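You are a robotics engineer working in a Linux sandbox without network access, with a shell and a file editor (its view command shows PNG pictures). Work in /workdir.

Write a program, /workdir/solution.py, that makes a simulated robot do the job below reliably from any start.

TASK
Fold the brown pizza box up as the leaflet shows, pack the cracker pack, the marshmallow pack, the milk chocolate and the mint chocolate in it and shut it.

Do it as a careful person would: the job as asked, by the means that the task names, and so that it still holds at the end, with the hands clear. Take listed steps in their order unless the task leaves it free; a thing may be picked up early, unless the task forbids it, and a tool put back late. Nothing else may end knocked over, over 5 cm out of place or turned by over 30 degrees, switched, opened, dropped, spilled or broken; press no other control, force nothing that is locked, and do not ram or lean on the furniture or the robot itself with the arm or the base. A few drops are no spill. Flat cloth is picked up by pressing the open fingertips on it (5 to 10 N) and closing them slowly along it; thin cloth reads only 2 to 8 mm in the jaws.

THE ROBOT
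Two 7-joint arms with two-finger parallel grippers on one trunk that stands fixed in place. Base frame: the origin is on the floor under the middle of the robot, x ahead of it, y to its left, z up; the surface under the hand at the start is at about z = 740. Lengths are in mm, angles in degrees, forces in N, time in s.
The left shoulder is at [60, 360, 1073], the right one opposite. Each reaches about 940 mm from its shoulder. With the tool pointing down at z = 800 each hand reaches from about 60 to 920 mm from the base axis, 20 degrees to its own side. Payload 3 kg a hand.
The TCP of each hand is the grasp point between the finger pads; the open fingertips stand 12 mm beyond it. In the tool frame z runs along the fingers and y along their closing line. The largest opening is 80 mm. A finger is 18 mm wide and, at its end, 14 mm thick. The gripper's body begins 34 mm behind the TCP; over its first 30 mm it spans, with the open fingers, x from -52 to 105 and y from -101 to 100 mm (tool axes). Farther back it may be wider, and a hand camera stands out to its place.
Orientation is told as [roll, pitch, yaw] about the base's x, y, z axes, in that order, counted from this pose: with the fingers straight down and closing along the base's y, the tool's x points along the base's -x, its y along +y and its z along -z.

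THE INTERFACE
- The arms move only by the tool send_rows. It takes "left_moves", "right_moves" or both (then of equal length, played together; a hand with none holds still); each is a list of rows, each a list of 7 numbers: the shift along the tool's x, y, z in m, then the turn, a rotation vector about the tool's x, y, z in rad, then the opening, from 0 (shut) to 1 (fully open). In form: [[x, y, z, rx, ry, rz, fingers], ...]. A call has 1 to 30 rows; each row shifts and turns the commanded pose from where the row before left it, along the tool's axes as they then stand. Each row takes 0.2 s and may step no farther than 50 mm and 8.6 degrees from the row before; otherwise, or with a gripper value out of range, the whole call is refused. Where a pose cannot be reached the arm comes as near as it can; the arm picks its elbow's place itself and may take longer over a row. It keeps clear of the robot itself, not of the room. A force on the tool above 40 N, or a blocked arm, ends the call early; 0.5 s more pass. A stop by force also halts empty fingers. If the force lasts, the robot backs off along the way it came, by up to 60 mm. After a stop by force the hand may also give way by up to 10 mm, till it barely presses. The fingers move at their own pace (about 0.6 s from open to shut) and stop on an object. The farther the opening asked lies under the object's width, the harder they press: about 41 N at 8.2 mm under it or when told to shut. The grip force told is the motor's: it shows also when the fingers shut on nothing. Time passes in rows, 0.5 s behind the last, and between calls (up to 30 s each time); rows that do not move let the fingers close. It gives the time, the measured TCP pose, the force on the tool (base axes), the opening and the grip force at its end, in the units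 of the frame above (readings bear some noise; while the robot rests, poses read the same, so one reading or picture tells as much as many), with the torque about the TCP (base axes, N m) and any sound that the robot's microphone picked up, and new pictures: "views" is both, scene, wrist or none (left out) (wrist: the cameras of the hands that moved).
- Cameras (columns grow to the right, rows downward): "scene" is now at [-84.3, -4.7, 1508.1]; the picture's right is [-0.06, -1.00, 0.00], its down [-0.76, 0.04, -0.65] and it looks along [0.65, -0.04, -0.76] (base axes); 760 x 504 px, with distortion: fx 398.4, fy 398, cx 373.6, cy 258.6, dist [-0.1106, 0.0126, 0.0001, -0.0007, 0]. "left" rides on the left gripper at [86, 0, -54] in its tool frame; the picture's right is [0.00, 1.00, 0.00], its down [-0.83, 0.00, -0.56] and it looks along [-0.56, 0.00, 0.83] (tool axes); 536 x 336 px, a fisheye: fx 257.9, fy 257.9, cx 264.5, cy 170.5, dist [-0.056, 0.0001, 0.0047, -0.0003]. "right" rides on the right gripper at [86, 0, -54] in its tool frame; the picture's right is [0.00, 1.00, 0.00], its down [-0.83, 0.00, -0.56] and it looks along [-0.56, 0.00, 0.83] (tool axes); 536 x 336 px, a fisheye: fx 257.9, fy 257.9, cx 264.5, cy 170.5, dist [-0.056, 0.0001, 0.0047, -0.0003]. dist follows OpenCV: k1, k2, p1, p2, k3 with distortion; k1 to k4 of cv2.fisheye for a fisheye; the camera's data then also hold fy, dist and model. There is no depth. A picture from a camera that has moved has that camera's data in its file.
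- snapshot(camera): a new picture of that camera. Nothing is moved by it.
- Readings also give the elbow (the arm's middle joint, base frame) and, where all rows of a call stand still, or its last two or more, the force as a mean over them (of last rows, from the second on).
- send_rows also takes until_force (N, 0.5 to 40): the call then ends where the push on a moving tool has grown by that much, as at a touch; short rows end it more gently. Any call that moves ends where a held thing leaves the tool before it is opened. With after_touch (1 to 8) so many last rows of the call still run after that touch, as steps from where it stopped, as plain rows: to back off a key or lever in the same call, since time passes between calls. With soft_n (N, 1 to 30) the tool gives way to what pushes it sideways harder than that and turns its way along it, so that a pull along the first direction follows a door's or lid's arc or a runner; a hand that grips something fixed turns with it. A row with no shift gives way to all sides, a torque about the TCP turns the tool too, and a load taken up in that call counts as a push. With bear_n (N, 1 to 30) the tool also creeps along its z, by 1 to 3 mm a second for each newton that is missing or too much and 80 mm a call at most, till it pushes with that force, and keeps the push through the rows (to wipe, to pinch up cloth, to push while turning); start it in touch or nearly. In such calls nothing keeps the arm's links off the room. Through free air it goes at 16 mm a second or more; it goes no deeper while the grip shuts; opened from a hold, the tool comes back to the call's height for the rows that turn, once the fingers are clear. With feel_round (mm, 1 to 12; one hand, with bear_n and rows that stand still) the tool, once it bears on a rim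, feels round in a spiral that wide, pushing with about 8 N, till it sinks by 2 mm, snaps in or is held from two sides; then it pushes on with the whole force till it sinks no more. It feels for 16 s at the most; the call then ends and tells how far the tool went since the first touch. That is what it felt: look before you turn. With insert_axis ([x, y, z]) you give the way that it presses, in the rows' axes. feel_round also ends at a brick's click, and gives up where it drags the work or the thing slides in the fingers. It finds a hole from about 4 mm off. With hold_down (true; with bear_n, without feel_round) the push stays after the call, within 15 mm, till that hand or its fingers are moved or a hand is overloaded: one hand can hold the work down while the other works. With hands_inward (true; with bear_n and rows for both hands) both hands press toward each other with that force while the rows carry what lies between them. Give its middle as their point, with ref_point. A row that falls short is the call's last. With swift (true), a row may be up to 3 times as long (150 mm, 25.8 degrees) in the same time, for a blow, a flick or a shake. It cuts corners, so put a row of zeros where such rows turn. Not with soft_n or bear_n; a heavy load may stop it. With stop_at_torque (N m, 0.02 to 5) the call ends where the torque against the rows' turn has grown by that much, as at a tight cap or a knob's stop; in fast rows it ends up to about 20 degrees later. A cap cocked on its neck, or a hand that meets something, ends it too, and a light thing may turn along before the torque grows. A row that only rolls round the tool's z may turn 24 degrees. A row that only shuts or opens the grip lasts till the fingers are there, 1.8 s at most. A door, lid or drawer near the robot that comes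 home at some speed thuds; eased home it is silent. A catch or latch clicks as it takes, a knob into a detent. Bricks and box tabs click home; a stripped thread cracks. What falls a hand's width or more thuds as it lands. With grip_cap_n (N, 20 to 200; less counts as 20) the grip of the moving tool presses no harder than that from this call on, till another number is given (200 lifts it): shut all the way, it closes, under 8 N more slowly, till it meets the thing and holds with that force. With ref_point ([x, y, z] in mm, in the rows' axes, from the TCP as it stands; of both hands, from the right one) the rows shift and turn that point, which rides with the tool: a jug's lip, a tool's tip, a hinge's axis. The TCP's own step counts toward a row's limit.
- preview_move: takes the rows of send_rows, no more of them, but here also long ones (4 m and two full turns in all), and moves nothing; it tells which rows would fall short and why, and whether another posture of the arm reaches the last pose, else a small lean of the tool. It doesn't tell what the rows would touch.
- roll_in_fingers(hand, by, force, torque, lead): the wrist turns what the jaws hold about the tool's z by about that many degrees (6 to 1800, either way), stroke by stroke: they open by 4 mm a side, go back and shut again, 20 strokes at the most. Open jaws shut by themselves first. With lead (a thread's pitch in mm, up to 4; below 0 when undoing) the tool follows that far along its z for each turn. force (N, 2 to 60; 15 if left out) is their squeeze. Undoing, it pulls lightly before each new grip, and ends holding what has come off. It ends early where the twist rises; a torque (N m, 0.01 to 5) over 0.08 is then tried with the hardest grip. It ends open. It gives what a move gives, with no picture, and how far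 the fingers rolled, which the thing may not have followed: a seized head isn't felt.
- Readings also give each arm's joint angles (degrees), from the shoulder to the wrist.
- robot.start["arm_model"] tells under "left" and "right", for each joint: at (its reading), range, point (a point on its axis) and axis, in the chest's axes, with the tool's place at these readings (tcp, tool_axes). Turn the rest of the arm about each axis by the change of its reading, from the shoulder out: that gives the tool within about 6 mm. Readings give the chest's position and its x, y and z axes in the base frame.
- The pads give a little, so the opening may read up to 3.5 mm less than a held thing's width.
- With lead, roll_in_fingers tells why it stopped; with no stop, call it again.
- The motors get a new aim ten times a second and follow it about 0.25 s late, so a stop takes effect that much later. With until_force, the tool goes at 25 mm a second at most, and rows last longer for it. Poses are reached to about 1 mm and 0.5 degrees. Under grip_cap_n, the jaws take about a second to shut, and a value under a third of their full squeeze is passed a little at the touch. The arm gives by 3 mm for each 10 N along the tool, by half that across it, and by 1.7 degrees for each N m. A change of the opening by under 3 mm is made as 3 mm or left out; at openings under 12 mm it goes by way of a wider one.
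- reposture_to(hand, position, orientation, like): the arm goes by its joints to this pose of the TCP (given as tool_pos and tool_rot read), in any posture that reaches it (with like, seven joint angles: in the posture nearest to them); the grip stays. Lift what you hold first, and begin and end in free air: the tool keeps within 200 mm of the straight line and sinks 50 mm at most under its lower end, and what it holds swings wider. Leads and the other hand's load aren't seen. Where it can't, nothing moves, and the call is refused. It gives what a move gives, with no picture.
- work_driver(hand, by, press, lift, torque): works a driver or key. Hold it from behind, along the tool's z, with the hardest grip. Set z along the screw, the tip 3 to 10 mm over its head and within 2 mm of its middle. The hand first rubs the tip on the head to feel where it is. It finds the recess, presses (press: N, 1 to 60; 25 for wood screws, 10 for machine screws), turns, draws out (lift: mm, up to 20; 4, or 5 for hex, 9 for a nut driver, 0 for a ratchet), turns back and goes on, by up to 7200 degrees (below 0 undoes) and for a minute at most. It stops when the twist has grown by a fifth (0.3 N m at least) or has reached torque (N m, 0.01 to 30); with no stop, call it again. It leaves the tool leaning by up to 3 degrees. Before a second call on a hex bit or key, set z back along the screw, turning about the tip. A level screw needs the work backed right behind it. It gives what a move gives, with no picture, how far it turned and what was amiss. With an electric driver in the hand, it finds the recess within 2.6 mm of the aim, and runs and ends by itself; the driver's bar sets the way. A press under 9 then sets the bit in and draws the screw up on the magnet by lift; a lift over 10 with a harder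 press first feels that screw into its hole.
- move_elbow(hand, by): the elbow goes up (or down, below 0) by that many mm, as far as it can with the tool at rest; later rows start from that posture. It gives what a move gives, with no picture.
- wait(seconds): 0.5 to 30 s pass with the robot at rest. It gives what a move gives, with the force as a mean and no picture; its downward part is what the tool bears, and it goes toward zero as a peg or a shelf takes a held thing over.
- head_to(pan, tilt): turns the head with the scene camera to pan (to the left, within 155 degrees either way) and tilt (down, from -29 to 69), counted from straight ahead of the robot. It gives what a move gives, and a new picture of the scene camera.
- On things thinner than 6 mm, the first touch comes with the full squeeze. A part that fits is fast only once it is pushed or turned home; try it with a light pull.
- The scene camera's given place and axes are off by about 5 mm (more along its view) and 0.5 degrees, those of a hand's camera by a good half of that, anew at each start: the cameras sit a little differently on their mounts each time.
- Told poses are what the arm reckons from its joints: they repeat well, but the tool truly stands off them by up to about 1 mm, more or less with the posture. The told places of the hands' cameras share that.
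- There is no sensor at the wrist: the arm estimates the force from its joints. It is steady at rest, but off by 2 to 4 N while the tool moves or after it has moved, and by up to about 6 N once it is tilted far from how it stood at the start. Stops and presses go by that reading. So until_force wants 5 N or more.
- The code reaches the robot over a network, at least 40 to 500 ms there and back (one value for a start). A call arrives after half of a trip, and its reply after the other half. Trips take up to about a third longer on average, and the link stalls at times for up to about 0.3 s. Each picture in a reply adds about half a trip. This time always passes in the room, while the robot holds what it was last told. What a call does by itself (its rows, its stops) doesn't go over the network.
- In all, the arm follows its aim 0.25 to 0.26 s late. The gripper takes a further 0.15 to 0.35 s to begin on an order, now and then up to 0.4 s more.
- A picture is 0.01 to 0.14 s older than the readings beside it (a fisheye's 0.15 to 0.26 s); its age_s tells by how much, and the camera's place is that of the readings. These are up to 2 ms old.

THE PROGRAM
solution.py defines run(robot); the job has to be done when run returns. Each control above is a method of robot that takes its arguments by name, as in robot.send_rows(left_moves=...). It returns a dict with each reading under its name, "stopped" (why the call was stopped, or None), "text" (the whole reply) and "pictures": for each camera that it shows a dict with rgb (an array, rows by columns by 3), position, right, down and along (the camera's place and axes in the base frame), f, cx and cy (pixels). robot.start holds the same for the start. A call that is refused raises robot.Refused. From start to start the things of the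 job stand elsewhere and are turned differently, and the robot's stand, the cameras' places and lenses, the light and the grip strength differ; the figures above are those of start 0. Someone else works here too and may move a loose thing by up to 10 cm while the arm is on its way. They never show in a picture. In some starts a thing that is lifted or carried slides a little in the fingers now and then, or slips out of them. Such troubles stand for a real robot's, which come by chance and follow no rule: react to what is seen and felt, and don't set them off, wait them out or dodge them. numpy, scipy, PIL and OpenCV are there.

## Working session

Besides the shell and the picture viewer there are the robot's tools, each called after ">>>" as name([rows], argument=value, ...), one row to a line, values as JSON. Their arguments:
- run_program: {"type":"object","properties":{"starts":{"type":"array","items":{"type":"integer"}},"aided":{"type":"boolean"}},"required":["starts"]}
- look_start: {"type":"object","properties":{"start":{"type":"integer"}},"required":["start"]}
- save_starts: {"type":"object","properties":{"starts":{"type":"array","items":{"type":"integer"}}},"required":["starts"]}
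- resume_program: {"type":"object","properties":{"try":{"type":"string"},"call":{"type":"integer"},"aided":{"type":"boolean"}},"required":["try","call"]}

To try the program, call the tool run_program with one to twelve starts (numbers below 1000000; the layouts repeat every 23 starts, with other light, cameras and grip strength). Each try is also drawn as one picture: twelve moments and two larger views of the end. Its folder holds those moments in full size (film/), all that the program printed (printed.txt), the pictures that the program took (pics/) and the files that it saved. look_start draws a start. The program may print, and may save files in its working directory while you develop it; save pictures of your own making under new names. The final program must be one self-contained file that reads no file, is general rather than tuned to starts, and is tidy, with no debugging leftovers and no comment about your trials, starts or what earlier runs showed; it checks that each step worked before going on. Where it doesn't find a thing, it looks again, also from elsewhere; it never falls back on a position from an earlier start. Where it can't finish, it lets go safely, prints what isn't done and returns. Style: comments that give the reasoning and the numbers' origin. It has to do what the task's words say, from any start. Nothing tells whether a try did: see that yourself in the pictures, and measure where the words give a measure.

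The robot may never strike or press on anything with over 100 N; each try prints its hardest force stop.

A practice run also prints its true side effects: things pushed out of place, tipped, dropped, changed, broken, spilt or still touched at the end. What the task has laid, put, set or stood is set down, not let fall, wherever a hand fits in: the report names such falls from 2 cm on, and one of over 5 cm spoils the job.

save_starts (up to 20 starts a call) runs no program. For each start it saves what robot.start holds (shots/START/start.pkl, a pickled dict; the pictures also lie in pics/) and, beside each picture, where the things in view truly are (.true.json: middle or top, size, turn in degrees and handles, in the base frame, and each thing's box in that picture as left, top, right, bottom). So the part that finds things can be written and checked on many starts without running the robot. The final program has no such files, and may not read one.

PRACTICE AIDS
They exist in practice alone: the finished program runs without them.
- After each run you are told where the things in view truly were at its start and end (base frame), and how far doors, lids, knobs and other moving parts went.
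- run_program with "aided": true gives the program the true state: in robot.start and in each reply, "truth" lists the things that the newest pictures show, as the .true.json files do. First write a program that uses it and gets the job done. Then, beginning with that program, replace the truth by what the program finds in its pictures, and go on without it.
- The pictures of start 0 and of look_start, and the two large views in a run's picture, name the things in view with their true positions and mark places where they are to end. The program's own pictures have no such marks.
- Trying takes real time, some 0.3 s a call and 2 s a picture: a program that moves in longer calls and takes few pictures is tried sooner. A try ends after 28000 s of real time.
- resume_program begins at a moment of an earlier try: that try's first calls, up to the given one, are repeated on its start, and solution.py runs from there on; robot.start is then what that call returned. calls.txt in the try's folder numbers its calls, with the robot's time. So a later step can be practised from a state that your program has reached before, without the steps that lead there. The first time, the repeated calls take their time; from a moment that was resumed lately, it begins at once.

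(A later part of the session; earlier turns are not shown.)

```bash
cd /workdir; cat dev/lib0.py dev/lib1.py dev/lib2.py
```

```text
import json, math, time
import numpy as np, cv2
from scipy.spatial.transform import Rotation as Rot
from PIL import Image
np.set_printoptions(precision=1, suppress=True, linewidth=160)
R0 = np.diag([-1.0, 1.0, -1.0])
def rot(axis, deg):
    a = np.asarray(axis, float)
    return Rot.from_rotvec(a / np.linalg.norm(a) * math.radians(deg)).as_matrix()
X, Y, Z = np.eye(3)
def rpy2R(r): return Rot.from_euler('xyz', r, degrees=True).as_matrix() @ R0
def R2rpy(R): return Rot.from_matrix(R @ R0.T).as_euler('xyz', degrees=True)
def V(*a): return np.array(a, float)
def unit(v): return np.asarray(v, float) / np.linalg.norm(v)
class Bot:
    def __init__(s, robot):
        s.r = robot; s.last = robot.start; s.p = {}; s.R = {}; s.g = {}
        s.truth = {}
        s.note(robot.start)
        for h in ('left', 'right'):
            s.sync(h); s.g[h] = min(1, s.last[h + '_opening'] / 80)
    def note(s, rep):
        for t in rep.get('truth', []) or []:
            s.truth[t['name'].replace('brown pizza box ', '')] = t
        if 'left_tool_pos' in rep:
            s.last = rep
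            with open('joints.txt', 'a') as f: print(round(rep['time_s']), *[np.round(rep[h + k]).astype(int).tolist() for h in ('left', 'right') for k in ('_tool_pos', '_joint angles')], file=f)
        return rep
    def pos(s, h): return np.array(s.last[h + '_tool_pos'], float)
    def ori(s, h): return rpy2R(s.last[h + '_tool_rot'])
    def force(s, h): return np.array(s.last[h + '_contact_force'], float)
    def sync(s, h): s.p[h] = s.pos(h); s.R[h] = s.ori(h)
    def line(s, h, p=None, R=None, g=None, step=40, turn=8, n=None, start=None):
        p0, Ra, g0 = start or (s.p[h], s.R[h], s.g[h])
        p = p0 if p is None else np.asarray(p, float); R = Ra if R is None else R; g = g0 if g is None else g
        rv = Rot.from_matrix(Ra.T @ R).as_rotvec()
        m = max(1, math.ceil(np.linalg.norm(p - p0) / step), math.ceil(math.degrees(np.linalg.norm(rv)) / turn), n or 1)
        return [(p0 + (p - p0) * k / m, Ra @ Rot.from_rotvec(rv * k / m).as_matrix(), g) for k in range(1, m + 1)]
    def rows(s, h, path):
        p, R = s.p[h], s.R[h]; out = []
        for q, Q, g in path:
            out.append([*map(float, R.T @ (q - p) / 1000), *map(float, Rot.from_matrix(R.T @ Q).as_rotvec()), float(np.clip(g, 0, 1))])
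            p, R = q, Q
        return out
    def play(s, paths, **kw):
        n = max(len(v) for v in paths.values())
        paths = {h: list(v) + [v[-1]] * (n - len(v)) for h, v in paths.items()}
        views = kw.pop('views', None)
        for i in range(0, n, 30):
            args = {h + '_moves': s.rows(h, v[i:i + 30]) for h, v in paths.items()}
            if views and i + 30 >= n: args['views'] = views
            rep = s.note(s.r.send_rows(**args, **kw))
            for h, v in paths.items():
                s.p[h], s.R[h], s.g[h] = v[i:i + 30][-1]
            if rep['stopped']:
                print('   STOP', rep['stopped'].replace('the readings are from after the stop','').replace('the force on the tool','F')[11:200], rep['text'] if 'right hand' in rep['stopped'] and 'right' not in paths else '')
                for h in paths: s.sync(h)
                break
            off = max(np.linalg.norm(s.pos(h) - s.p[h]) for h in paths)
            if 'short' in rep['text'] or 'now the measured' in rep['text']:
                print('   SHORT', round(off), [l[:230] for l in rep['text'].split('\n') if 'short' in l or 'measured' in l])
                for h in paths: s.sync(h)
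        return rep
    def go(s, h, p=None, R=None, g=None, step=40, turn=8, n=None, **kw):
        return s.play({h: s.line(h, p, R, g, step, turn, n)}, **kw)
    def snap(s, cam): return s.note(s.r.snapshot(camera=cam))['pictures'][cam]
CAM_P = V(86, 0, -54)
CAM_R = np.array([[0, 1, 0], [-0.8263, 0, -0.5632], [-0.5632, 0, 0.8263]]).T
def cam_pose(c, along, down):
    a = unit(along); d = unit(down - a * (a @ down)); r = np.cross(d, a)
    R = np.array([r, d, a]).T @ CAM_R.T
    u, _, vt = np.linalg.svd(R); R = u @ vt
    return c - R @ CAM_P, R
def tool(z, x):
    z = unit(z); x = unit(x - z * (z @ x)); return np.array([x, np.cross(z, x), z]).T
def angles(b, *cams):
    b.truth = {}
    for c in cams or ('scene',): b.snap(c)
    out = {k: v['now'] for k, v in b.truth.items() if 'now' in v and abs(v['now']) > 0.5}
    bx = b.truth.get('brown pizza box')
    print('    T', round(b.last['time_s']), out, bx and (bx['centre'], bx['yaw'], bx['tilt']))
def touch(b, h, depth=15, f=6):
    rep = b.go(h, b.p[h] - Z * depth, step=2, until_force=f)
    print('   touch', h, b.pos(h), b.force(h), bool(rep['stopped']))
    return rep
HH = ('left', 'right'); SIDE = {'left': -1, 'right': 1}; OTHER = {'left': 'right', 'right': 'left'}
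sn = lambda t: math.sin(math.radians(t)); cs = lambda t: math.cos(math.radians(t))
class Job:
    def __init__(s, robot):
        s.b = Bot(robot); s.r = robot; s.c = None
    def locate(s, *cams):
        b = s.b
        if cams:
            b.truth = {}
            for c in cams: b.snap(c)
        t = b.truth
        piv = {'front wall': (0, -84), 'back wall': (0, 84), 'left side': (-79, 2), 'right side': (79, 2)}
        if abs(t.get('back wall', {}).get('now', 9)) < 3:
            piv['lid'] = (0, 133)
            if abs(t.get('lid', {}).get('now', 9)) < 3: piv.update({'lid flap': (0, 292)})
        if abs(t.get('front wall', {}).get('now', 9)) < 3: piv.update({'wall top': (0, -132), 'inner wall': (0, -139)})
        P = [(complex(*v), complex(*t[k]['pivot'][:2])) for k, v in piv.items() if k in t]
        if len(P) < 2: print('   cannot locate'); return
        a, q = np.array(P).T; r = np.sum((q - q.mean()) * np.conj(a - a.mean())); r /= abs(r); o = q.mean() - r * a.mean()
        s.c = V(o.real, o.imag, 740); s.yaw = np.degrees(np.angle(r)); s.B = rot(Z, s.yaw)
    def pose(s, tip, z, x, g=0):
        """tip: middle of the fingertips' end; z, x tool axes; all in the box frame"""
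        R = tool(z, x); return s.c + s.B @ (np.asarray(tip, float) - 12 * R[:, 2]), s.B @ R, g / 80
    def corner(s, pt, n, beta, g=0, flip=False):
        """finger corner at pt, pushing along -n; hand leans toward n by beta; camera toward n"""
        f = -Z * cs(beta) - n * sn(beta); e = n * cs(beta) - Z * sn(beta)
        return s.pose(pt + e * 9, f, -e if flip else e, g)
    def to(s, goals, step=40, turn=8, n=None, **kw):
        b = s.b; m = max(len(b.line(h, *p, step=step, turn=turn, n=n)) for h, p in goals.items())
        return b.play({h: b.line(h, *p, n=m, step=999, turn=999) for h, p in goals.items()}, **kw)
    def path(s, paths, **kw):
        b = s.b; st = {h: (b.p[h], b.R[h], b.g[h]) for h in paths}; out = {h: [] for h in paths}
        for k in range(len(next(iter(paths.values())))):
            m = max(len(b.line(h, *paths[h][k], start=st[h])) for h in paths)
            for h in paths:
                out[h] += b.line(h, *paths[h][k], start=st[h], n=m); st[h] = paths[h][k]
        return b.play(out, **kw)
    def wait(s, t): s.b.note(s.r.wait(seconds=t))
    def rep(s, tag, *cams):
        b = s.b; b.truth = {}
        for c in cams: b.snap(c)
        sh = lambda k: ''.join(w[0] for w in k.split()).upper() if k != 'lid' else 'LID'
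        out = ' '.join(f"{sh(k)}={v['now']:.0f}" for k, v in sorted(b.truth.items()) if 'now' in v and abs(v['now']) > 1.5)
        bx = b.truth.get('brown pizza box')
        d = bx and (np.round(s.B.T @ (V(*bx['centre']) - s.c - V(0, 0, 1.5))).astype(int).tolist(), round(bx['yaw'] - s.yaw), bx['tilt'])
        print(f"{tag} t{b.last['time_s']:.0f}", *[np.round(s.B.T @ b.force(h)).astype(int).tolist() for h in HH], out, d or '')
    def sides(s, X0=79, L=47.5, y=25, peak=142, hold=5):
        sc = lambda h, x, z, beta: s.corner(V(SIDE[h] * x, y, z), X * SIDE[h], beta)
        both = lambda *a, **k: s.to({h: sc(h, *a) for h in HH}, **k)
        seq = lambda L: s.path({h: [sc(h, *a) for a in L] for h in HH})
        G = -6; E = X0 + L
        both(E + 4.5, 60, G); both(E + 4.5, 8, G); both(E + 3.5, 0.6, G, step=1.5)
        both(E - 2, 0.6, G, step=0.7); both(E - 2, 7, G, step=1.5); both(E - 4.5, 8, G, step=1); s.rep('lift', 'left')
        def edge(t, dx, dz): return X0 + L * cs(t) + 1.5 * sn(t) - dx, 1.5 + L * sn(t) - 1.5 * cs(t) - dz
        seq([(X0 + (L - 6.5) * cs(t), 1 + (L - 6.5) * sn(t), G) for t in np.arange(10, 41, 2)] + [(*edge(t, 5, 3.5), G) for t in np.arange(42, 61, 3)]); s.rep('60', 'left')
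        seq([(*edge(t, -2, 3.5), 0) for t in np.arange(56, 25, -6)]); both(E + 8.5, 20, 0, step=6)
        def face(t, r): return X0 + r * cs(t) + 1.5 * sn(t), 1.5 + r * sn(t) - 1.5 * cs(t)
        def at(t): return (*(edge(t, 0, 11.5) if t < 90 else face(t, L - 11.5)), min(20, max(0, (t - 90) * 0.4)))
        both(E + 3.5, at(26)[1], 0, step=6)
        seq([at(t) for t in np.arange(26, peak + 1, 4)]); s.wait(hold); s.rep('sides', 'left')
        seq([at(t) for t in np.arange(peak - 2, 0.42 * peak, -8)]); both(E, 90, 0); s.rep('rest', 'left')
    def ears(s, ends):
        def at(h, a, g, z=31, r=42):
            k, e = SIDE[h], ends[h]; d = V(-k * sn(a), e * cs(a), 0)
            return s.pose(V(k * 79, e * 81, z) + r * d, -Z, -d, g)
        both = lambda *a, **k: s.to({h: at(h, *a) for h in HH}, **k)
        s.to({h: s.pose(V(SIDE[h] * 125, ends[h] * 40, 85), -Z, X * SIDE[h], 34) for h in HH})
        both(0, 34, 80); both(0, 34, 31, step=12); both(0, 0, n=2)
        for h in HH:
            s.path({h: [at(h, a, 0) for a in np.linspace(0, 148, 20)[1:]]})
        s.wait(3)
        s.path({h: [at(h, a, 0) for a in np.linspace(148, 100, 7)[1:]] for h in HH})
        both(100, 26, n=2); both(100, 26, 85); s.rep('rest', 'left', 'right')
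        s.to({h: s.pose(V(SIDE[h] * 125, ends[h] * 75, 90), -Z, X * SIDE[h], 34) for h in HH})
    def ready(s, h, pose, like):
        b = s.b; b.note(s.r.reposture_to(hand=h, position=list(map(float, pose[0])), orientation=list(map(float, R2rpy(pose[1]))), like=like)); b.sync(h)
    def hold(s, h, x, y, lean=30, press=7):
        at = lambda z: s.corner(V(x, y, z), X * SIDE[h], -lean, 80) if lean < 0 else s.pose(V(x, y, z + 9 * sn(lean)), -Z * cs(lean) - X * SIDE[h] * sn(lean), X * SIDE[h], 80)
        s.path({h: [at(90), at(12)]}); s.to({h: at(3 - press)}, step=4)
        return at
    def carry(s, c, yaw, y=25):
        at = lambda h, x, z: s.corner(V(SIDE[h] * x, y, z), X * SIDE[h], -3)
        both = lambda *a, **k: s.to({h: at(h, *a) for h in HH}, **k)
        both(133, 60); both(133, 8); both(133, 1, step=2); both(124, 1, step=1.5); both(124, 6, step=2); s.rep('lift', 'left')
        c0, y0 = s.c, s.yaw; P = {h: [] for h in HH}; n = int(max(np.linalg.norm(V(*c, 740) - c0) / 10, abs(yaw - y0) / 3)) + 1
        for k in np.linspace(0, 1, n + 1)[1:]:
            s.c = c0 + (V(*c, 740) - c0) * k; s.yaw = y0 + (yaw - y0) * k; s.B = rot(Z, s.yaw)
            for h in HH: P[h].append(at(h, 124, 6))
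        s.path(P); s.rep('carried', 'left')
        both(124, 1, step=2); both(133, 1, step=3); both(133, 60)
    def chain(s, h):
        sc = lambda y, z, beta=0: s.corner(V(0, y, z), -Y, beta)
        s.path({h: [sc(-194, 90), sc(-194, 20)]}); s.to({h: sc(-194, -8)}, step=8)
        s.to({h: sc(-180, -8)}, step=2)
        s.to({h: sc(-177, 18)}, step=3)
        arc = lambda t, d=5: sc(-84 - 98 * cs(t) + d, -5 + 99 * sn(t), -np.clip((t - 55) * 0.55, 0, 25))
        s.path({h: [arc(t) for t in np.arange(18, 61, 3)]}); s.rep(60, h)
        s.path({h: [arc(t, 7) for t in np.arange(63, 100, 3)]}); s.wait(3); s.rep(99, h)
        s.path({h: [arc(t, -2) for t in np.arange(95, 44, -6)] + [sc(-170, 110)]}); s.rep('rest', h, 'scene')
    def crease(s, h):
        def at(phi, psi, g=0, r=33):
            d = V(0, -cs(psi), sn(psi))
            return s.pose(V(0, -84 - 47.5 * cs(phi), 1.5 + 47.5 * sn(phi)) + r * d, -d, X * SIDE[h], g)
        s.path({h: [at(55, 58, 60, 80)]}); s.to({h: at(55, 58, 60)}, step=12); s.to({h: at(55, 58, 0)}, n=2); s.rep(f"grip {s.b.last[h + '_opening']}", h)
        for a, b in (((55, 58), (55, 100)), ((55, 100), (40, 128))):
            s.path({h: [at(*p) for p in np.linspace(a, b, 12)[1:]]}); s.rep(b, h, 'scene')
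        s.wait(3)
        s.path({h: [at(*p) for p in np.linspace((40, 128), (48, 102), 6)[1:]]})
        s.to({h: at(48, 102, 30)}, n=2); s.to({h: at(48, 102, 30, 80)}); s.rep('rest', h, 'scene')
    def roll(s, h):
        # y, z of the leading (back) corner of the inner finger
        at = lambda y, z, g=50: s.pose(V(0, y - 14 - g / 2, z), -Z, X * SIDE[h], g)
        def on(phi, psi, r=42): return at(-84 - 47.5 * cs(phi) - r * cs(psi) - 1.5 * sn(psi) + 8 * max(0, psi - 140) / 40, 1.5 + 47.5 * sn(phi) + r * sn(psi) - 1.5 * cs(psi))
        s.path({h: [at(-135, 125), at(-135, 78)]})
        for a, b in (((48, 100), (76, 140)), ((76, 140), (90, 180))):
            s.path({h: [on(*p) for p in np.linspace(a, b, 12)]}); s.rep(b, h, 'scene')
        for z in (40, 30, 22):
            s.to({h: at(-38, z)}, step=2); s.rep(z, h)
        fin = lambda g: s.pose(V(0, -89 + g / 2, 20), -Z, X * SIDE[h], g)
        for g in (28, 18): s.to({h: fin(g)}, n=6); s.rep(g, h)
        r = s.to({h: s.pose(V(0, -80.5, 20), -Z, X * SIDE[h], 6)}, n=8); s.rep(f"pinch {s.b.last[h + '_opening']}", h); print([l for l in r['text'].split('\n') if 'sound' in l or 'click' in l])
        s.to({h: s.pose(V(0, -80.5, 20), -Z, X * SIDE[h], 40)}, n=2); s.rep('open', h)
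        s.to({h: s.pose(V(0, -80.5, 100), -Z, X * SIDE[h], 40)}); s.rep('rest', h, 'scene')
    def grasp_pose(s, h, c, yaw, z, g):
        """tool down at table point c, tip at height z, tool x along yaw (either way round, nearest to straight)"""
        az = math.degrees(math.atan2(c[1] + SIDE[h] * 360, c[0] - 60)); mid = az + SIDE[h] * 30
        yaw = (yaw - mid + 90) % 180 - 90 + mid
        return V(c[0], c[1], 740 + z + 12), rot(Z, yaw) @ R0, g / 80
    def pick(s, h, name):
        t = s.things[name]; c, yaw = t['centre'], t['yaw']; w = PACKS[name][1]
        at = lambda z, g: s.grasp_pose(h, c, yaw, z, g)
        s.path({h: [at(100, 80)]}); s.to({h: at(6, 80)}, step=20); s.to({h: at(6, 0)}, n=1, grip_cap_n=20); print('   grip', name, s.b.last[h + '_opening'], s.b.last[h + '_grip_force'])
        s.to({h: at(100, 0)}, step=15)
    def put(s, h, name, c, yaw, z=0):
        w = PACKS[name][1]; at = lambda dz, g: s.grasp_pose(h, c, yaw, z + 6 + dz, g)
        s.path({h: [at(95 - z, 0)]}); s.to({h: at(8, 0)}, step=20); s.to({h: at(0, 0)}, step=4); s.to({h: at(0, w + 6)}, n=2); s.rep('put ' + name)
        s.to({h: at(95 - z, w + 6)}, step=25, grip_cap_n=200)
PACKS = {'cracker pack': (105, 55, 22), 'marshmallow pack': (75, 52, 24), 'milk chocolate': (70, 30, 16), 'mint chocolate': (70, 30, 16)}
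LIKE = [-25, 30, 53, 133, -42, 36, -36]
def sounds(r): return [l for l in r['text'].split('\n') if 'sound' in l or 'click' in l or 'hear' in l]
def lid_point(a, b, d, r):
    """point d along the lid from its hinge, r off its inner side; back wall at a, lid crease at b"""
    e = a + b
    return 84 + 49 * cs(a) + d * cs(e) - r * sn(e), 1.5 + 49 * sn(a) + d * sn(e) + r * cs(e)
def clamp(s, h, x=0, dy=0, lean=0, z0=10):
    f = -Z * cs(lean) - X * SIDE[h] * sn(lean)
    at = lambda up, g: s.pose(V(x, -80.5, z0) - f * up, f, X * SIDE[h], g)
    s.ready(h, at(80, 30), LIKE); s.to({h: at(60, 30)}); s.to({h: at(0, 30)}, step=15); s.to({h: at(0, 0)}, n=2); s.rep(f"clamp {s.b.last[h + '_opening']}", h)
    if dy: s.c = s.c + s.B @ V(0, dy, 0); s.to({h: at(0, 0)}, step=8)
    return at
def fold(s, N, X0, L, side, peak, hold):
    """N: hand -> outward direction"""
    b = s.b; H = list(N); cam = H[0]
    sc = lambda h, x, z, beta: s.corner(N[h] * x + side + Z * z, N[h], beta, flip=len(H) == 1)
    both = lambda *a, **k: s.to({h: sc(h, *a) for h in H}, **k)
    seq = lambda P: s.path({h: [sc(h, *a) for a in P] for h in H})
    push = lambda: np.mean([b.force(h) @ (s.B @ N[h]) for h in H])
    G = -6; E = X0 + L; soft = 3.5 if len(H) == 2 else 1.8
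    both(E + 4.5, 60, G); both(E + 4.5, 8, G); both(E + 3.5, 0.6, G, step=1.5); f0 = push()
    x = E + 0.5
    def squeeze(x, z, F):
        for _ in range(5):
            f = 3 * (E + 0.5 - x) if getattr(s.r, 'dry', 0) == True else push() - f0; pass
            if f > F - 2: break
            x -= (F - f) / soft; both(x, z, G, step=0.8)
        return x, f
    x, f = squeeze(x, 0.6, 9); both(x, 8, G, step=1.5)
    x, f = squeeze(x, 8, 24); s.rep('lift', cam)
    t0 = math.degrees(math.asin(7.4 / L)); k = f / (X0 + L * cs(t0) - x)
    def arc(t):
        F = np.interp(t, [t0, 30], [f, 17]); T = np.interp(t, [t0, 20], [F * sn(t0), 4.5])
        return X0 + L * cs(t) - (F * cs(t) + T * sn(t)) / k, 0.6 + L * sn(t) - (F * sn(t) - T * cs(t)) / 3.3, G
    seq([arc(t) for t in np.arange(t0 + 2, 35, 2)])
    seq([arc(t) for t in np.arange(36, 56, 2.5)]); s.rep('55', cam)
    def edge(t, dx, dz): return X0 + L * cs(t) + 1.5 * sn(t) - dx, 1.5 + L * sn(t) - 1.5 * cs(t) - dz
    seq([(*edge(t, -2, 1.5), 0) for t in np.arange(52, 21, -6)]); both(E + 5.5, 16, 0, step=6); s.rep('rest', cam)
    def face(t, r): return X0 + r * cs(t) + 1.5 * sn(t), 1.5 + r * sn(t) - 1.5 * cs(t)
    def at(t): return (*(edge(t, 0, 11.5) if t < 90 else face(t, L - np.interp(t, [90, 140], [11.5, 7.5]))), np.clip((t - 90) * 0.4, 0, 20) if len(H) == 2 else -3)
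    both(E + 3.5, at(22)[1], 0, step=6)
    seq([at(t) for t in np.arange(22, peak + 1, 4)]); s.wait(hold); s.rep('peak', cam)
    seq([at(t) for t in np.arange(peak - 2, 0.45 * peak, -8)]); both(at(0.45 * peak)[0] + 8, 90, 0); s.rep('rest', cam)
def pack(s):
    for name, x, y, a, z in (('cracker pack', 0, 41.5, 0, 3), ('marshmallow pack', 0, -26.5, 90, 3), ('milk chocolate', 0, 41.5, 0, 25), ('mint chocolate', 0, -24, 90, 27)):
        s.pick('left', name); s.put('left', name, s.c + s.B @ V(x, y, 0), s.yaw + a, z)
def back_wall(s):
    h = 'right'
    held = clamp(s, 'left', -45, 0, 45, 35)
    def pinch(a, b, f, g=0, r=18):
        u = V(0, cs(a + b + f), sn(a + b + f))
        return s.pose(V(0, *lid_point(a, b, 159, 0)) + r * u, -u, X, g)
    s.path({h: [pinch(0, 0, 97, 30, 80)]}); s.to({h: pinch(0, 0, 97, 30)}, step=15); s.to({h: pinch(0, 0, 97)}, n=2); s.rep(f"pinch {s.b.last[h + '_opening']}", h)
    s.path({h: [pinch(*p) for p in np.linspace((0, 0, 97), (42, 10, 75), 14)[1:]]}); s.rep('up', h, 'scene')
    s.path({h: [pinch(*p) for p in np.linspace((42, 10, 75), (19, 0, 95), 7)[1:]]}); s.to({h: pinch(19, 0, 95, 30)}, n=2); s.to({h: pinch(19, 0, 95, 30, 70)}); s.rep('rest', h, 'scene')
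    def behind(a, b, gap=0):
        y, z = lid_point(a, b, 160.5, -1.5) if a + b < 90 else lid_point(a, b, 150, -1.5)
        return s.corner(V(0, y + gap, z - 10.5 * (a + b < 90)), Y, 0)
    s.path({h: [s.corner(V(0, 295, 135), Y, 0), s.corner(V(0, 295, 45), Y, 0), behind(15, 0, 3)]})
    for p, q in (((15, 0), (40, 14)), ((40, 14), (88, 15)), ((88, 15), (92, 50))):
        s.path({h: [behind(*k) for k in np.linspace(p, q, 12)[1:]]}); s.rep(q, h, 'scene')
    s.wait(2)
    s.path({h: [behind(*k) for k in np.linspace((92, 50), (45, 15), 10)[1:]] + [behind(45, 15, 40)]}); s.rep('rest', h, 'scene')
    s.to({'left': held(0, 30)}, n=2); s.to({'left': held(80, 30)}); s.rep('free', 'left', 'scene')
def shut(s, K, x=71, d=120, r=19):
    at = lambda h, x, a, b: s.corner(V(SIDE[h] * x, *lid_point(a, b, d, r)), X * SIDE[h], 40)
    s.to({h: at(h, 115, *K[0]) for h in HH}); s.to({h: at(h, x, *K[0]) for h in HH}, step=4); s.rep('grip', 'left', 'scene')
    for p, q in zip(K, K[1:]):
        s.path({h: [at(h, x, *k) for k in np.linspace(p, q, 10)[1:]] for h in HH}); s.rep(q, 'left', 'scene')
    s.to({h: at(h, 100, *K[-1]) for h in HH}, step=4); s.rep('rest', 'left', 'scene')
def crease_back(s, h='right', f=72):
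    def pinch(a, b, f, g=0, r=18):
        u = V(0, cs(a + b + f), sn(a + b + f))
        return s.pose(V(0, *lid_point(a, b, 159, 0)) + r * u, -u, X, g)
    s.path({h: [pinch(0, 0, 100, 30, 80)]}); s.to({h: pinch(0, 0, 100, 30)}, step=15); s.to({h: pinch(0, 0, 100)}, n=2); s.rep(f"pinch {s.b.last[h + '_opening']}", h)
    for p, q in (((0, 0, 100), (45, 0, 90)), ((45, 0, 90), (92, 0, f)), ((92, 0, f), (40, 2, 98))):
        s.path({h: [pinch(*k) for k in np.linspace(p, q, 12)[1:]]})
        if q[0] > 90: s.wait(2); s.rep(q, h, 'left')
    s.to({h: pinch(40, 2, 98, 30)}, n=2); s.to({h: pinch(40, 2, 98, 30, 70)}); s.rep('rest', h, 'scene')
def push_shut(s, held, h='right'):
    def behind(a, b, gap=0, d=148, lean=0):
        y, z = lid_point(a, b, 160.5, -1.5) if a + b < 90 else lid_point(a, b, d, -1.5)
        return s.corner(V(0, y + gap, z - 12.5 * (a + b < 90)), Y, lean)
    s.ready(h, s.corner(V(0, 230, 240), Y, 0), LIKE)
    s.path({h: [s.corner(V(0, 270, 200), Y, 0), s.corner(V(0, 270, 110), Y, 0), behind(34, 0, 4)]}); s.rep('behind', 'left')
    for p, q in (((34, 0), (80, 12)), ((80, 12), (88, 38))):
        s.path({h: [behind(*k) for k in np.linspace(p, q, 12)[1:]]}); s.rep(q, 'left', 'scene')
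    s.to({'left': held(0, 30)}, n=2); s.to({'left': held(160, 30)}); s.rep('free', 'left', 'scene')
    for p, q in (((88, 38), (88, 55)), ((88, 55), (88, 70)), ((88, 70), (88, 82)), ((88, 82), (90, 91))):
        r = s.path({h: [behind(*k, 0, 148 - 25 * (k[1] - 38) / 53) for k in np.linspace(p, q, 8)[1:]]}); s.rep(q, 'left', 'scene'); print(*sounds(r), end='')
    s.b.go(h, s.b.p[h] + Z * 80, step=10); s.rep('rest', 'left', 'scene'); s.wait(10); s.rep('rest', 'left', 'scene')
```

```bash
cd /workdir; for f in e11 e12 e13 e14 e22 e23 e24 kin dry dr vt mont; do echo "### $f"; cat dev/$f.py; done
```

```text
### e11
LIKE = [-25, 30, 53, 133, -42, 36, -36]
def front(j):
    j.hold('right', 0, 215, 35); j.rep('hold')
    j.chain('left'); j.crease('left'); j.roll('left')
def run(robot):
    j = Job(robot); j.locate(); print(j.c, j.yaw)
    for h in HH: j.ready(h, j.corner(V(SIDE[h] * 133, 25, 90), X * SIDE[h], 0), LIKE)
    j.carry((492, -103), -90)
    j.locate('right', 'scene'); print(j.c, j.yaw)
    j.sides()
    j.ears({'right': 1, 'left': -1}); j.ears({'right': -1, 'left': 1})
    j.locate('left', 'right', 'scene'); j.rep('all', 'scene')
    j.to({'left': j.pose(V(-150, -150, 120), -Z, -X, 0)})
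    front(j)
### e12
def sounds(r): return [l for l in r['text'].split('\n') if 'sound' in l or 'click' in l or 'hear' in l]
def crease(s, h):
    u = lambda a: V(0, -cs(a), sn(a))
    def at(phi, w, i, push=0, g=0, r=22):
        return s.pose(V(0, -84, 1.5) + (47.5 - push) * u(phi) + 7 * u(phi + w) + r * u(phi + w + i), -u(phi + w + i), X * SIDE[h], g)
    s.path({h: [at(55, 2, 1, 0, 60, 75)]}); s.to({h: at(55, 2, 1, 0, 60)}, step=12); s.to({h: at(55, 2, 1)}, n=2); s.rep(f"grip {s.b.last[h + '_opening']}", h)
    K = [(55, 2, 1, 0), (82, 6, 4, 2), (82, 14, 8, 5), (80, 32, 8, 5), (62, 55, 8, 4), (40, 88, 4, 3)]
    for a, b in zip(K, K[1:]):
        s.path({h: [at(*p) for p in np.linspace(a, b, 6)[1:]]}); s.rep(b, h)
    s.wait(3)
    s.path({h: [at(*p) for p in np.linspace(K[-1], (48, 54, 0, 0), 6)[1:]]})
    s.to({h: at(48, 54, 0, 0, 30)}, n=2); s.to({h: at(48, 54, 0, 0, 30, 75)}); s.rep('rest', h, 'scene')
def roll(s, h):
    at = lambda yi, yo, z: s.pose(V(0, (yi + yo) / 2, z), -Z, X * SIDE[h], yi - yo)
    s.path({h: [at(-149, -189, 125), at(-149, -189, 80), at(-90, -130, 80)]}); s.rep('80', h)
    for a in ((-78, -118, 74), (-66, -106, 54), (-60, -100, 47), (-56, -90, 42), (-55, -88, 30), (-56, -88, 18), (-57, -87, 7), (-64, -87, 8), (-70, -87, 9), (-75, -86, 10), (-80, -82, 10)):
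        r = s.to({h: at(*a)}, step=3, n=4); s.rep(f"{a} {s.b.last[h + '_opening']}", h); print(*sounds(r), end='')
    s.to({h: at(-45, -120, 12)}, n=2); s.rep('open', h)
    s.to({h: at(-25, -105, 100)}); s.rep('rest', h, 'scene')
def run(robot):
    s = Job(robot); s.locate('left', 'scene'); h = 'left'; print(s.c, s.yaw)
    roll(s, h)
### e13
def sounds(r): return [l for l in r['text'].split('\n') if 'sound' in l or 'click' in l or 'hear' in l]
def run(robot):
    s = Job(robot); s.locate('left', 'scene'); h = 'left'; print(s.c, s.yaw)
    at = lambda yi, yo, z, a=0: s.pose(V(0, (yi + yo) / 2, z), -Z * cs(a) - Y * sn(a), X * SIDE[h], yi - yo)
    for a in ((-57, -90, 18, 8), (-57, -90, 10, 8), (-66, -89, 10, 8), (-72, -89, 10, 8), (-77, -88, 10, 8), (-82, -83, 10, 8), (-77, -88, 10, 4), (-75, -90, 10, 4), (-72, -93, 10, 0)):
        r = s.to({h: at(*a)}, step=3, n=4); s.rep(f"{a} {s.b.last[h + '_opening']}", h); print(*sounds(r), end='')
    s.to({h: at(-45, -120, 12)}, n=2); s.rep('open', h)
    s.to({h: at(-25, -105, 100)}); s.rep('rest', h, 'scene')
### e14
LIKE = [-25, 30, 53, 133, -42, 36, -36]
def sounds(r): return [l for l in r['text'].split('\n') if 'sound' in l or 'click' in l or 'hear' in l]
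def lid_point(a, b, d, r):
    """point d along the lid from its hinge, r off its inner side; back wall at a, lid crease at b"""
    e = a + b
    return 84 + 49 * cs(a) + d * cs(e) - r * sn(e), 1.5 + 49 * sn(a) + d * sn(e) + r * cs(e)
def lift(s, K, x=72, d=120, r=13):
    at = lambda h, x, a, b: s.corner(V(SIDE[h] * x, *lid_point(a, b, d, r)), X * SIDE[h], 40)
    s.to({h: s.corner(V(SIDE[h] * 125, 253, 70), X * SIDE[h], 40) for h in HH})
    s.to({h: at(h, 100, *K[0]) for h in HH}); s.to({h: at(h, x, *K[0]) for h in HH}, step=4); s.rep('grip', 'left', 'scene')
    for p, q in zip(K, K[1:]):
        s.path({h: [at(h, x, *k) for k in np.linspace(p, q, 12)[1:]] for h in HH}); s.rep(q, 'left', 'scene')
    s.to({h: at(h, 100, *K[-1]) for h in HH}, step=4); s.rep('rest', 'left', 'scene')
def run(robot):
    s = Job(robot); s.locate('left', 'scene'); b = s.b; print(s.c, s.yaw)
    b.go('right', b.p['right'] + V(0, -60, 100))
    top = lambda z: s.pose(V(0, -80.5, z), -Z, -X, 0)
    s.path({'left': [top(100), top(56)]}); r = s.to({'left': top(42)}, step=2); s.rep('press', 'left'); print(sounds(r)); s.to({'left': top(100)}); s.rep('rest', 'left', 'scene')
    s.locate()
    s.to({h: s.corner(V(SIDE[h] * 119, 227, 90), X * SIDE[h], 0) for h in HH})
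    s.sides(74.5, 40, 227, 102, 1)
    lift(s, [(0, 0), (40, 5), (88, 10), (88, 50), (88, 68)])
### e22
def push_shut(s, held, h='right'):
    def behind(a, b, gap=0, d=148, lean=0):
        y, z = lid_point(a, b, 160.5, -1.5) if a + b < 90 else lid_point(a, b, d, -1.5)
        return s.corner(V(0, y + gap, z - 12.5 * (a + b < 90)), Y, lean)
    s.b.go(h, s.b.p[h] + Z * 90)
    s.ready(h, s.corner(V(0, 230, 300), Y, 0), [-10, 40, 30, 100, -30, 50, -100])
    s.path({h: [s.corner(V(0, 270, 200), Y, 0), s.corner(V(0, 270, 110), Y, 0), behind(34, 0, 4)]}); s.rep('behind', 'left')
    for p, q in (((34, 0), (75, 14)), ((75, 14), (78, 34))):
        s.path({h: [behind(*k) for k in np.linspace(p, q, 12)[1:]]}); s.rep(q, 'left', 'scene')
    s.to({'left': held(0, 30)}, n=2); s.to({'left': held(160, 30)}); s.rep('free', 'left', 'scene')
    for p, q in (((78, 34), (82, 50)), ((82, 50), (84, 68)), ((84, 68), (84, 86)), ((84, 86), (88, 92))):
        r = s.path({h: [behind(*k, 0, 148 - 25 * (k[1] - 34) / 58) for k in np.linspace(p, q, 8)[1:]]}); s.rep(q, 'left', 'scene'); print(*sounds(r), end='')
    r = s.b.go(h, s.b.p[h] - Z * 5, step=1); s.rep('press', 'left'); print(r['text'])
    s.b.go(h, s.b.p[h] + Z * 80, step=10); s.rep('rest', 'left', 'scene'); s.wait(10); s.rep('rest', 'left', 'scene')
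def run(robot):
    s = Job(robot); s.locate('left', 'scene'); b = s.b; print(s.c, s.yaw)
    s.things = {'cracker pack': dict(centre=[762, 230], yaw=-1), 'marshmallow pack': dict(centre=[484, 157], yaw=-56), 'milk chocolate': dict(centre=[621, 230], yaw=0), 'mint chocolate': dict(centre=[442, 52], yaw=-12)}
    fold(s, {'left': -X, 'right': X}, 74.5, 40, Y * 227, 160, 3)
    s.locate('scene', 'left'); print(s.c, s.yaw)
    held = clamp(s, 'left', 0, -25); s.locate('scene', 'left'); print(s.c, s.yaw)
    fold(s, {'right': Y}, 292, 40, 0 * X, 174, 4)
    s.to({'left': held(0, 30)}, n=2); s.to({'left': held(90, 30), 'right': s.pose(V(200, 250, 120), -Z, X)})
    s.locate('scene', 'left'); print(s.c, s.yaw)
    pack(s)
    s.locate('scene', 'left'); print(s.c, s.yaw)
    held = clamp(s, 'left', -45, 0, 45, 35)
    crease_back(s, f=82); push_shut(s, held)
### e23
def pack(s):
    for name, x, y, a, z in (('cracker pack', 0, 41.5, 0, 3), ('marshmallow pack', 0, -26.5, 90, 3), ('milk chocolate', 0, 41.5, 0, 25), ('mint chocolate', 0, -24, 90, 27)):
        for k in range(3):
            s.pick('left', name)
            if s.b.last['left_opening'] > 20 or getattr(s.r, 'dry', 0) == True: break
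        s.put('left', name, s.c + s.B @ V(x, y, 0), s.yaw + a, z)
def flap_point(a, b, f, r, off=1.5):
    y, z = lid_point(a, b, 159, 0); u = a + b + f
    return V(0, y + r * cs(u) + off * sn(u), z + r * sn(u) - off * cs(u))
def shut(s, held, h='right', F=52):
    def pinch(a, b, f, g=0, r=18): u = a + b + f; return s.pose(flap_point(a, b, f, r, 0), -V(0, cs(u), sn(u)), X, g)
    up = lambda y, z, g: s.pose(V(0, y, z), -Z, X, g)
    s.path({h: [up(305, 80, 34)]}); s.to({h: up(305, 16, 34)}, step=15); s.to({h: up(292, 20, 34)}, step=4); s.to({h: up(292, 20, 0)}, n=1); s.rep(f"pinch {s.b.last[h + '_opening']}", h)
    for p, q in (((0, 0, 90), (35, 0, F)), ((35, 0, F), (92, 0, F - 5)), ((92, 0, F - 5), (34, 0, F))):
        s.path({h: [pinch(*k) for k in np.linspace(p, q, 12)[1:]]})
        if q[0] > 90: s.wait(2); s.rep(q, h, 'left')
    def rear(p, t=0): d = V(0, -cs(t), -sn(t)); return s.pose(p + 40 * d, V(0, sn(t), -cs(t)), X, 80)
    s.to({h: pinch(34, 0, F, 80)}, n=2); s.to({h: pinch(34, 0, F, 80, -5)}, step=8); s.rep('rest', h, 'scene')
    def behind(a, b, d=147):
        if a + b >= 90: return rear(V(0, *lid_point(a, b, d, -1.5)))
        return rear(V(0, *lid_point(a, b, 160.5, -1.5)) - Z * np.interp(a + b, [45, 75], [5, 13.5]))
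    s.to({'left': held(0, 30)}, n=2); s.to({'left': held(50, 30)})
    n = -X; f = -Z * cs(51) - n * sn(51); e = n * cs(51) - Z * sn(51)
    press = lambda z, out=0: s.pose(V(-73.5, -87, z) - 9 * e + n * out, f, e, 0)
    s.path({'left': [press(70, 0), press(58)]}); s.to({'left': press(45)}, step=3); s.rep('press', 'left')
    for p, q in (((33, 0, 147), (80, 8, 147)), ((80, 8, 147), (90, 17, 146)), ((90, 17, 146), (91, 47, 148))):
        s.path({h: [behind(*k) for k in np.linspace(p, q, 12)]}); s.rep(q, 'left', 'scene')
    s.path({'left': [press(60), press(70, 50)]}); s.rep('free', 'left', 'scene')
    s.path({h: [behind(*k) for k in np.linspace((91, 47, 148), (90, 58, 145), 5)[1:]]})
    def straddle(o, f, r=28, more=0, a=86):
        p = flap_point(a, 180 - a - o, f, r); L = [V(0, *lid_point(a, 180 - a - o, d, -1.5)) for d in range(50, 150)]
        q = min(L, key=lambda q: abs(np.linalg.norm(q - p) - 80)); return rear(q + Y * more, math.degrees(math.atan2(q[2] - p[2], q[1] - p[1])))
    stop = lambda y, z, x=-25: s.corner(V(x, y + 9, z), V(-sn(40), cs(40), 0), 35)
    s.path({'left': [stop(110, 110, -170), stop(110, 90, -60)]}); s.rep('round', 'left')
    s.path({'left': [stop(100, 32)]}); s.to({'left': stop(87.5, 32)}, step=4); s.rep('stop', 'left', 'scene')
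    s.to({h: straddle(30, F - 8)}, step=6); s.rep(30, 'left', 'scene')
    for p, q in (((30, F - 8, 28, 0), (21, 80, 28, 3)), ((21, 80, 28, 3), (18, 98, 28, 5)), ((18, 98, 28, 5), (13, 98, 28, 5)), ((13, 98, 28, 5), (9.5, 92, 22, 4))):
        s.path({h: [straddle(*k) for k in np.linspace(p, q, 8)[1:]]}); s.rep(q, 'left', h, 'scene')
    top = lambda o, d: rear(V(0, *lid_point(86, 94 - o, d, -1.5)))
    s.to({h: top(9.5, 100)}, step=4); s.rep('off', 'left', 'scene')
    s.to({h: top(-2, 100)}, step=2); s.rep('home', 'left', 'scene')
    s.to({h: top(30, 100), 'left': stop(110, 40)}, step=6); s.rep('rest', 'left', 'scene')
    s.to({h: top(60, 140), 'left': stop(120, 100, -120)}); s.wait(20); s.rep('rest', 'left', 'scene')
def run(robot):
    s = Job(robot); s.locate('left', 'scene'); b = s.b; print(s.c, s.yaw)
    s.things = {'cracker pack': dict(centre=[762, 230], yaw=-1), 'marshmallow pack': dict(centre=[484, 157], yaw=-56), 'milk chocolate': dict(centre=[621, 230], yaw=0), 'mint chocolate': dict(centre=[442, 52], yaw=-12)}
    pack(s)
    held = clamp(s, 'left', -35, 0, 45, 35)
    shut(s, held)
### e24
def run(robot):
    s = Job(robot); b = s.b; t = b.truth['brown pizza box']
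    s.c = V(*t['centre'][:2], 740); s.yaw = t['yaw']; s.B = rot(Z, s.yaw)
    m = s.c + s.B @ V(0, 40, 0)
    def view(h, dx, dy, yaw, z): return V(min(m[0], 560) + dx, m[1] - SIDE[h] * dy, 740 + z), rot(Z, yaw) @ R0, 1
    for h in HH: s.ready(h, view(h, 0, 170, SIDE[h] * 90, 220), LIKE)
    for dx, dy, yaw, z in ((0, 150, 90, 190), (-80, 170, 30, 190), (60, 170, 150, 190), (0, 130, 90, 110)):
        s.to({h: view(h, dx, dy, SIDE[h] * yaw, z) for h in HH}); s.wait(0.5)
        for h in HH: b.snap(h)
    b.snap('scene'); print(b.last['time_s'])
### kin
import pickle, numpy as np, math
from scipy.spatial.transform import Rotation as Rot
ST = pickle.load(open('/workdir/shots/17/start.pkl', 'rb'))
def rod(a, t):
    K = np.array([[0, -a[2], a[1]], [a[2], 0, -a[0]], [-a[1], a[0], 0]]); return np.eye(3) + math.sin(t) * K + (1 - math.cos(t)) * K @ K
class Arm:
    def __init__(s, h, st=ST):
        m = st['arm_model'][h]; s.h = h; s.q0 = np.array(m['at']); s.lim = np.array(m['range']); o = np.array(st['chest position'])
        s.P = np.array(m['point']) + o; s.A = np.array(m['axis']); s.A /= np.linalg.norm(s.A, axis=1)[:, None]
        s.t = np.array(m['tcp']) + o; s.T = np.array(m['tool_axes']).T
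    def fk(s, q):
        R, p = np.eye(3), np.zeros(3); P = []; A = []
        for i in range(7):
            P.append(R @ s.P[i] + p); A.append(R @ s.A[i])
            Q = rod(s.A[i], math.radians(q[i] - s.q0[i])); p = p + R @ (s.P[i] - Q @ s.P[i]); R = R @ Q
        return R @ s.t + p, R @ s.T, np.array(P), np.array(A)
    def jac(s, q):
        t, T, P, A = s.fk(q); return t, T, np.vstack([np.cross(A, t - P).T / 300, A.T])
    def ik(s, p, R, q, like=None, it=30):
        q = np.array(q, float)
        for k in range(it):
            t, T, J = s.jac(q); e = np.r_[(p - t) / 300, Rot.from_matrix(R @ T.T).as_rotvec()]
            Ji = J.T @ np.linalg.inv(J @ J.T + 1e-4 * np.eye(6)); d = Ji @ e
            if like is not None and k < it - 5: d += 0.5 * (np.eye(7) - Ji @ J) @ np.radians(like - q)
            d *= min(1, 0.3 / (abs(d).max() + 1e-9)); q = np.clip(q + np.degrees(d), *s.lim.T)
            if like is None and abs(e).max() < 2e-4: break
        return q, np.linalg.norm(e[:3]) * 300
    def balls(s, q, g=30):
        t, T, P, A = s.fk(q); B = []
        for y in (-75, -40, 0, 40, 75):
            for z in (-60, -78): B.append((*(t + T @ [0, y, z]), 31))
        B += [(*(t + T @ [x, 0, z]), r) for x, z, r in ((-35, -65, 20), (85, -62, 22), (60, -85, 20), (0, -125, 46), (0, -170, 48), (0, -215, 50), (0, -240, 48))]
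        B += [(*(t + T @ [0, k * (g / 2 + 10), z]), 14) for k in (-1, 1) for z in (0, -20)]
        w, el = P[5], P[3]; u = (el - w) / np.linalg.norm(el - w); n = A[5] * (-1 if s.h == 'left' else 1)
        f = A[4] * np.sign(A[4] @ u)
        B += [(*w, 52), (*(w + n * 50), 52), (*(w + n * 75 + f * 30), 45), (*(w + n * 85 + f * 90), 38), (*(w + n * 65 + f * 150), 42), (*(w + n * 20 + f * 210), 58), (*(w + f * 280), 60), (*(w + f * 350), 60), (*el, 75)]
        return np.array(B)
def gap(a, b):
    D = np.linalg.norm(a[:, None, :3] - b[None, :, :3], axis=2) - a[:, None, 3] - b[None, :, 3]
    i, j = np.unravel_index(D.argmin(), D.shape); return D[i, j], i, j
if __name__ == '__main__':
    import sys, re, glob
    L, R = Arm('left'), Arm('right'); prev = None
    for l in open(glob.glob(f'/workdir/runs/{sys.argv[1]}*/joints.txt')[0]):
        v = list(map(int, re.findall(r'-?\d+', l))); ql, qr = np.array(v[4:11]), np.array(v[14:21])
        if prev is not None and abs(np.r_[ql, qr] - prev).max() < 4: continue
        out = ''
        if prev is not None:
            for A, q0, q1 in ((L, prev[:7], ql), (R, prev[7:], qr)):
                a, b = A.fk(q0), A.fk(q1); rv = Rot.from_matrix(a[1].T @ b[1]).as_rotvec(); q = q0
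                for k in np.linspace(0, 1, 15)[1:]: q, _ = A.ik(a[0] + (b[0] - a[0]) * k, a[1] @ Rot.from_rotvec(rv * k).as_matrix(), q)
                out += f' {q1} pred-err {np.round(q - q1).astype(int)[:3]}'
        prev = np.r_[ql, qr]
        print(v[0], np.round(gap(L.balls(ql), R.balls(qr))), out)
### dry
"""kinematic stand-in for the robot: min-norm IK, reports arm-arm gap, reach and joint margins"""
import sys, os, pickle; sys.path.insert(0,'/workdir/dev')
from kin import *
R0_ = np.diag([-1.0, 1.0, -1.0])
class Dry:
    class Refused(Exception): pass
    dry = True
    def __init__(s, n=17, q=None):
        st = pickle.load(open(f'/workdir/shots/{n}/start.pkl', 'rb')); s.st = st
        s.A = {h: Arm(h, st) for h in ('left', 'right')}; s.q = {h: np.array((q or {}).get(h, st[h + '_joint angles']), float) for h in s.A}
        s.cmd = {h: s.A[h].fk(s.q[h])[:2] for h in s.A}; s.g = {h: 1 for h in s.A}; s.t = 0; s.reset()
        s.start = dict(st); s.start.update(s.reply())
    def reset(s): s.gap = (999, 0, 0, None); s.err = 0; s.marg = (999, '')
    def reply(s):
        r = dict(time_s=s.t, stopped=None, text='', pictures={})
        for h in s.A:
            p, R = s.cmd[h]
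            r.update({h + '_tool_pos': list(p), h + '_tool_rot': list(Rot.from_matrix(R @ R0_.T).as_euler('xyz', degrees=True)), h + '_contact_force': [0, 0, 0], h + '_moment': [0, 0, 0], h + '_opening': s.g[h] * 80, h + '_grip_force': 0, h + '_joint angles': list(s.q[h])})
        return r
    def check(s):
        g = gap(*[s.A[h].balls(s.q[h], s.g[h] * 80) for h in s.A])
        if g[0] < s.gap[0]: s.gap = (g[0], int(g[1]), int(g[2]), [np.round(s.cmd[h][0]).astype(int).tolist() for h in s.A])
        for h in s.A:
            m = np.minimum(s.q[h] - s.A[h].lim[:, 0], s.A[h].lim[:, 1] - s.q[h])
            if m.min() < s.marg[0]: s.marg = (m.min(), h[0] + str(m.argmin() + 1))
    def send_rows(s, left_moves=None, right_moves=None, **kw):
        mv = {h: m for h, m in (('left', left_moves), ('right', right_moves)) if m}
        for k in range(len(next(iter(mv.values())))):
            for h, m in mv.items():
                p, R = s.cmd[h]; row = np.array(m[k]); p = p + R @ row[:3] * 1000; R = R @ Rot.from_rotvec(row[3:6]).as_matrix()
                assert np.linalg.norm(row[:3]) <= 0.0501 and np.linalg.norm(row[3:6]) <= math.radians(8.6), row
                s.cmd[h] = (p, R); s.g[h] = row[6]; s.q[h], e = s.A[h].ik(p, R, s.q[h], it=8); s.err = max(s.err, e)
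            s.t += 0.2; s.check()
        s.t += 0.9; return s.reply()
    def reposture_to(s, hand, position, orientation, like):
        p, R = np.array(position), Rot.from_euler('xyz', orientation, degrees=True).as_matrix() @ R0_
        like = np.array(like, float); q0 = s.q[hand]; q, e = s.A[hand].ik(p, R, like, like, 60); s.err = max(s.err, e); s.cmd[hand] = (p, R)
        for k in np.linspace(0, 1, 10): s.q[hand] = q0 + (q - q0) * k; s.check()
        s.t += 3; return s.reply()
    def wait(s, seconds): s.t += seconds; return s.reply()
    def snapshot(s, camera): r = s.reply(); r['pictures'] = {camera: None}; return r
    def report(s, tag):
        print(f'{str(tag):14.14s} t{s.t:4.0f} gap {s.gap[0]:4.0f} {s.gap[1:]} err {s.err:.0f} lim {s.marg[0]:.0f}{s.marg[1]}', *[np.round(s.q[h]).astype(int).tolist() for h in s.A]); s.reset()
### dr
import sys; sys.path.insert(0,'/workdir/dev')
from dry import *
os.chdir('/tmp')
for f in ('lib0','lib1','lib2',sys.argv[1]): exec(open(f'/workdir/dev/{f}.py').read())
Job.rep=lambda s,tag,*a: s.r.report(tag)
n=int(sys.argv[2]); tb=[t for t in json.load(open(f'/workdir/shots/{n}/pics/000_scene.true.json'))['things'] if t['name']=='brown pizza box'][0]
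def loc(s,*a):
    if s.c is None: s.c=V(*tb['centre'][:2],740); s.yaw=tb['yaw']; s.B=rot(Z,s.yaw)
Job.locate=loc
q=None
if len(sys.argv)>3:
    import re,glob
    v=list(map(int,re.findall(r'-?\d+',open(glob.glob(f'/workdir/runs/{sys.argv[3]}*/joints.txt')[0]).readlines()[int(sys.argv[5]) if len(sys.argv)>5 else -1]))); q={'left':v[4:11],'right':v[14:21]}
    tb={'centre':list(map(float,sys.argv[4].split(','))),'yaw':-90}
run(Dry(n,q))
### vt
import sys,glob,json,time; sys.path.insert(0,'/workdir/dev')
for f in ('p0','p1','p1b'): exec(open(f'/workdir/dev/{f}.py').read())
np.set_printoptions(precision=2,suppress=True,linewidth=170)
def loadpic(path):
    d=json.load(open(path.replace('.png','.json'))); d['rgb']=cv2.imread(path)[:,:,::-1].copy(); return d
def V_(path,mount=None): return View(path.split('_')[-1][:-4],loadpic(path),np.zeros(6) if mount is None else mount)
def truth(n): return {t['name']:t for c in ('scene','left','right') for t in json.load(open(f'/workdir/shots/{n%23}/pics/000_{c}.true.json'))['things']}
def tframe(n):
    t=truth(n); b=t['brown pizza box']
    piv = {'front wall': (0, -84), 'back wall': (0, 84), 'left side': (-79, 2), 'right side': (79, 2),'lid':(0,133),'lid flap':(0,292),'wall top': (0, -132), 'inner wall': (0, -139)}
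    P=[(complex(*v),complex(*t['brown pizza box '+k]['pivot'][:2])) for k,v in piv.items() if 'brown pizza box '+k in t]+[(0,complex(*b['centre'][:2]))]
    a,q=np.array(P).T; r=np.sum((q-q.mean())*np.conj(a-a.mean())); r/=abs(r); o=q.mean()-r*a.mean()
    return Frame(o.real,o.imag,740,np.degrees(np.angle(r)))
def err(f,t): return np.r_[t.into(f.origin)[:2],wrap(f.yaw-t.yaw)]
def overlay(v,frame,folds,sc=2,reach=2.5):
    im=cv2.resize(np.ascontiguousarray(v.picture['rgb'][:,:,::-1]),None,fx=sc,fy=sc,interpolation=cv2.INTER_CUBIC)
    w,s,n=visible_marks(frame.into(v.eye),fold_up(folds)); e=find_edges(v,frame,folds,reach)
    for k,(u,vv) in zip(w,v.project(frame.out(s))): cv2.circle(im,(int(round((u+.5)*sc-.5)),int(round((vv+.5)*sc-.5))),1,(0,255,0) if k in e['which'] else (0,0,255),-1)
    return im
### mont
import sys,glob,cv2,numpy as np
# usage: mont.py [run-prefix|last] pattern cols scale [idx...]
run=sorted(glob.glob('/workdir/runs/*'))[-1] if sys.argv[1]=='last' else sorted(glob.glob('/workdir/runs/'+sys.argv[1]+'*'))[-1]
fs=sorted(glob.glob(run+'/'+sys.argv[2])); cols=int(sys.argv[3]); sc=float(sys.argv[4])
print(len(fs),'files')
crop=None; idx=[]
for a in sys.argv[5:]:
    if ',' in a: crop=[int(v) for v in a.split(',')]
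    elif ':' in a: idx+=list(range(len(fs)))[slice(*[int(v) if v else None for v in a.split(':')])]
    else: idx.append(int(a))
if idx: fs=[fs[i] for i in idx]
ims=[]
for f in fs:
    im=cv2.imread(f)
    if crop: im=im[crop[1]:crop[3],crop[0]:crop[2]]
    if ('left' in f.split('/')[-1] or 'right' in f.split('/')[-1]) and '/pics/' in f: im=im[::-1,::-1]
    im=cv2.resize(im,None,fx=sc,fy=sc,interpolation=cv2.INTER_CUBIC if sc>1 else cv2.INTER_AREA)
    cv2.putText(im,f.split('/')[-1][:-4],(3,14),0,0.5,(0,255,255),1); ims.append(im)
H=max(i.shape[0] for i in ims); Wd=max(i.shape[1] for i in ims)
out=np.zeros((H*((len(ims)+cols-1)//cols),Wd*cols,3),np.uint8)
for k,i in enumerate(ims): out[k//cols*H:k//cols*H+i.shape[0],k%cols*Wd:k%cols*Wd+i.shape[1]]=i
cv2.imwrite('/tmp/a.png',out)
```

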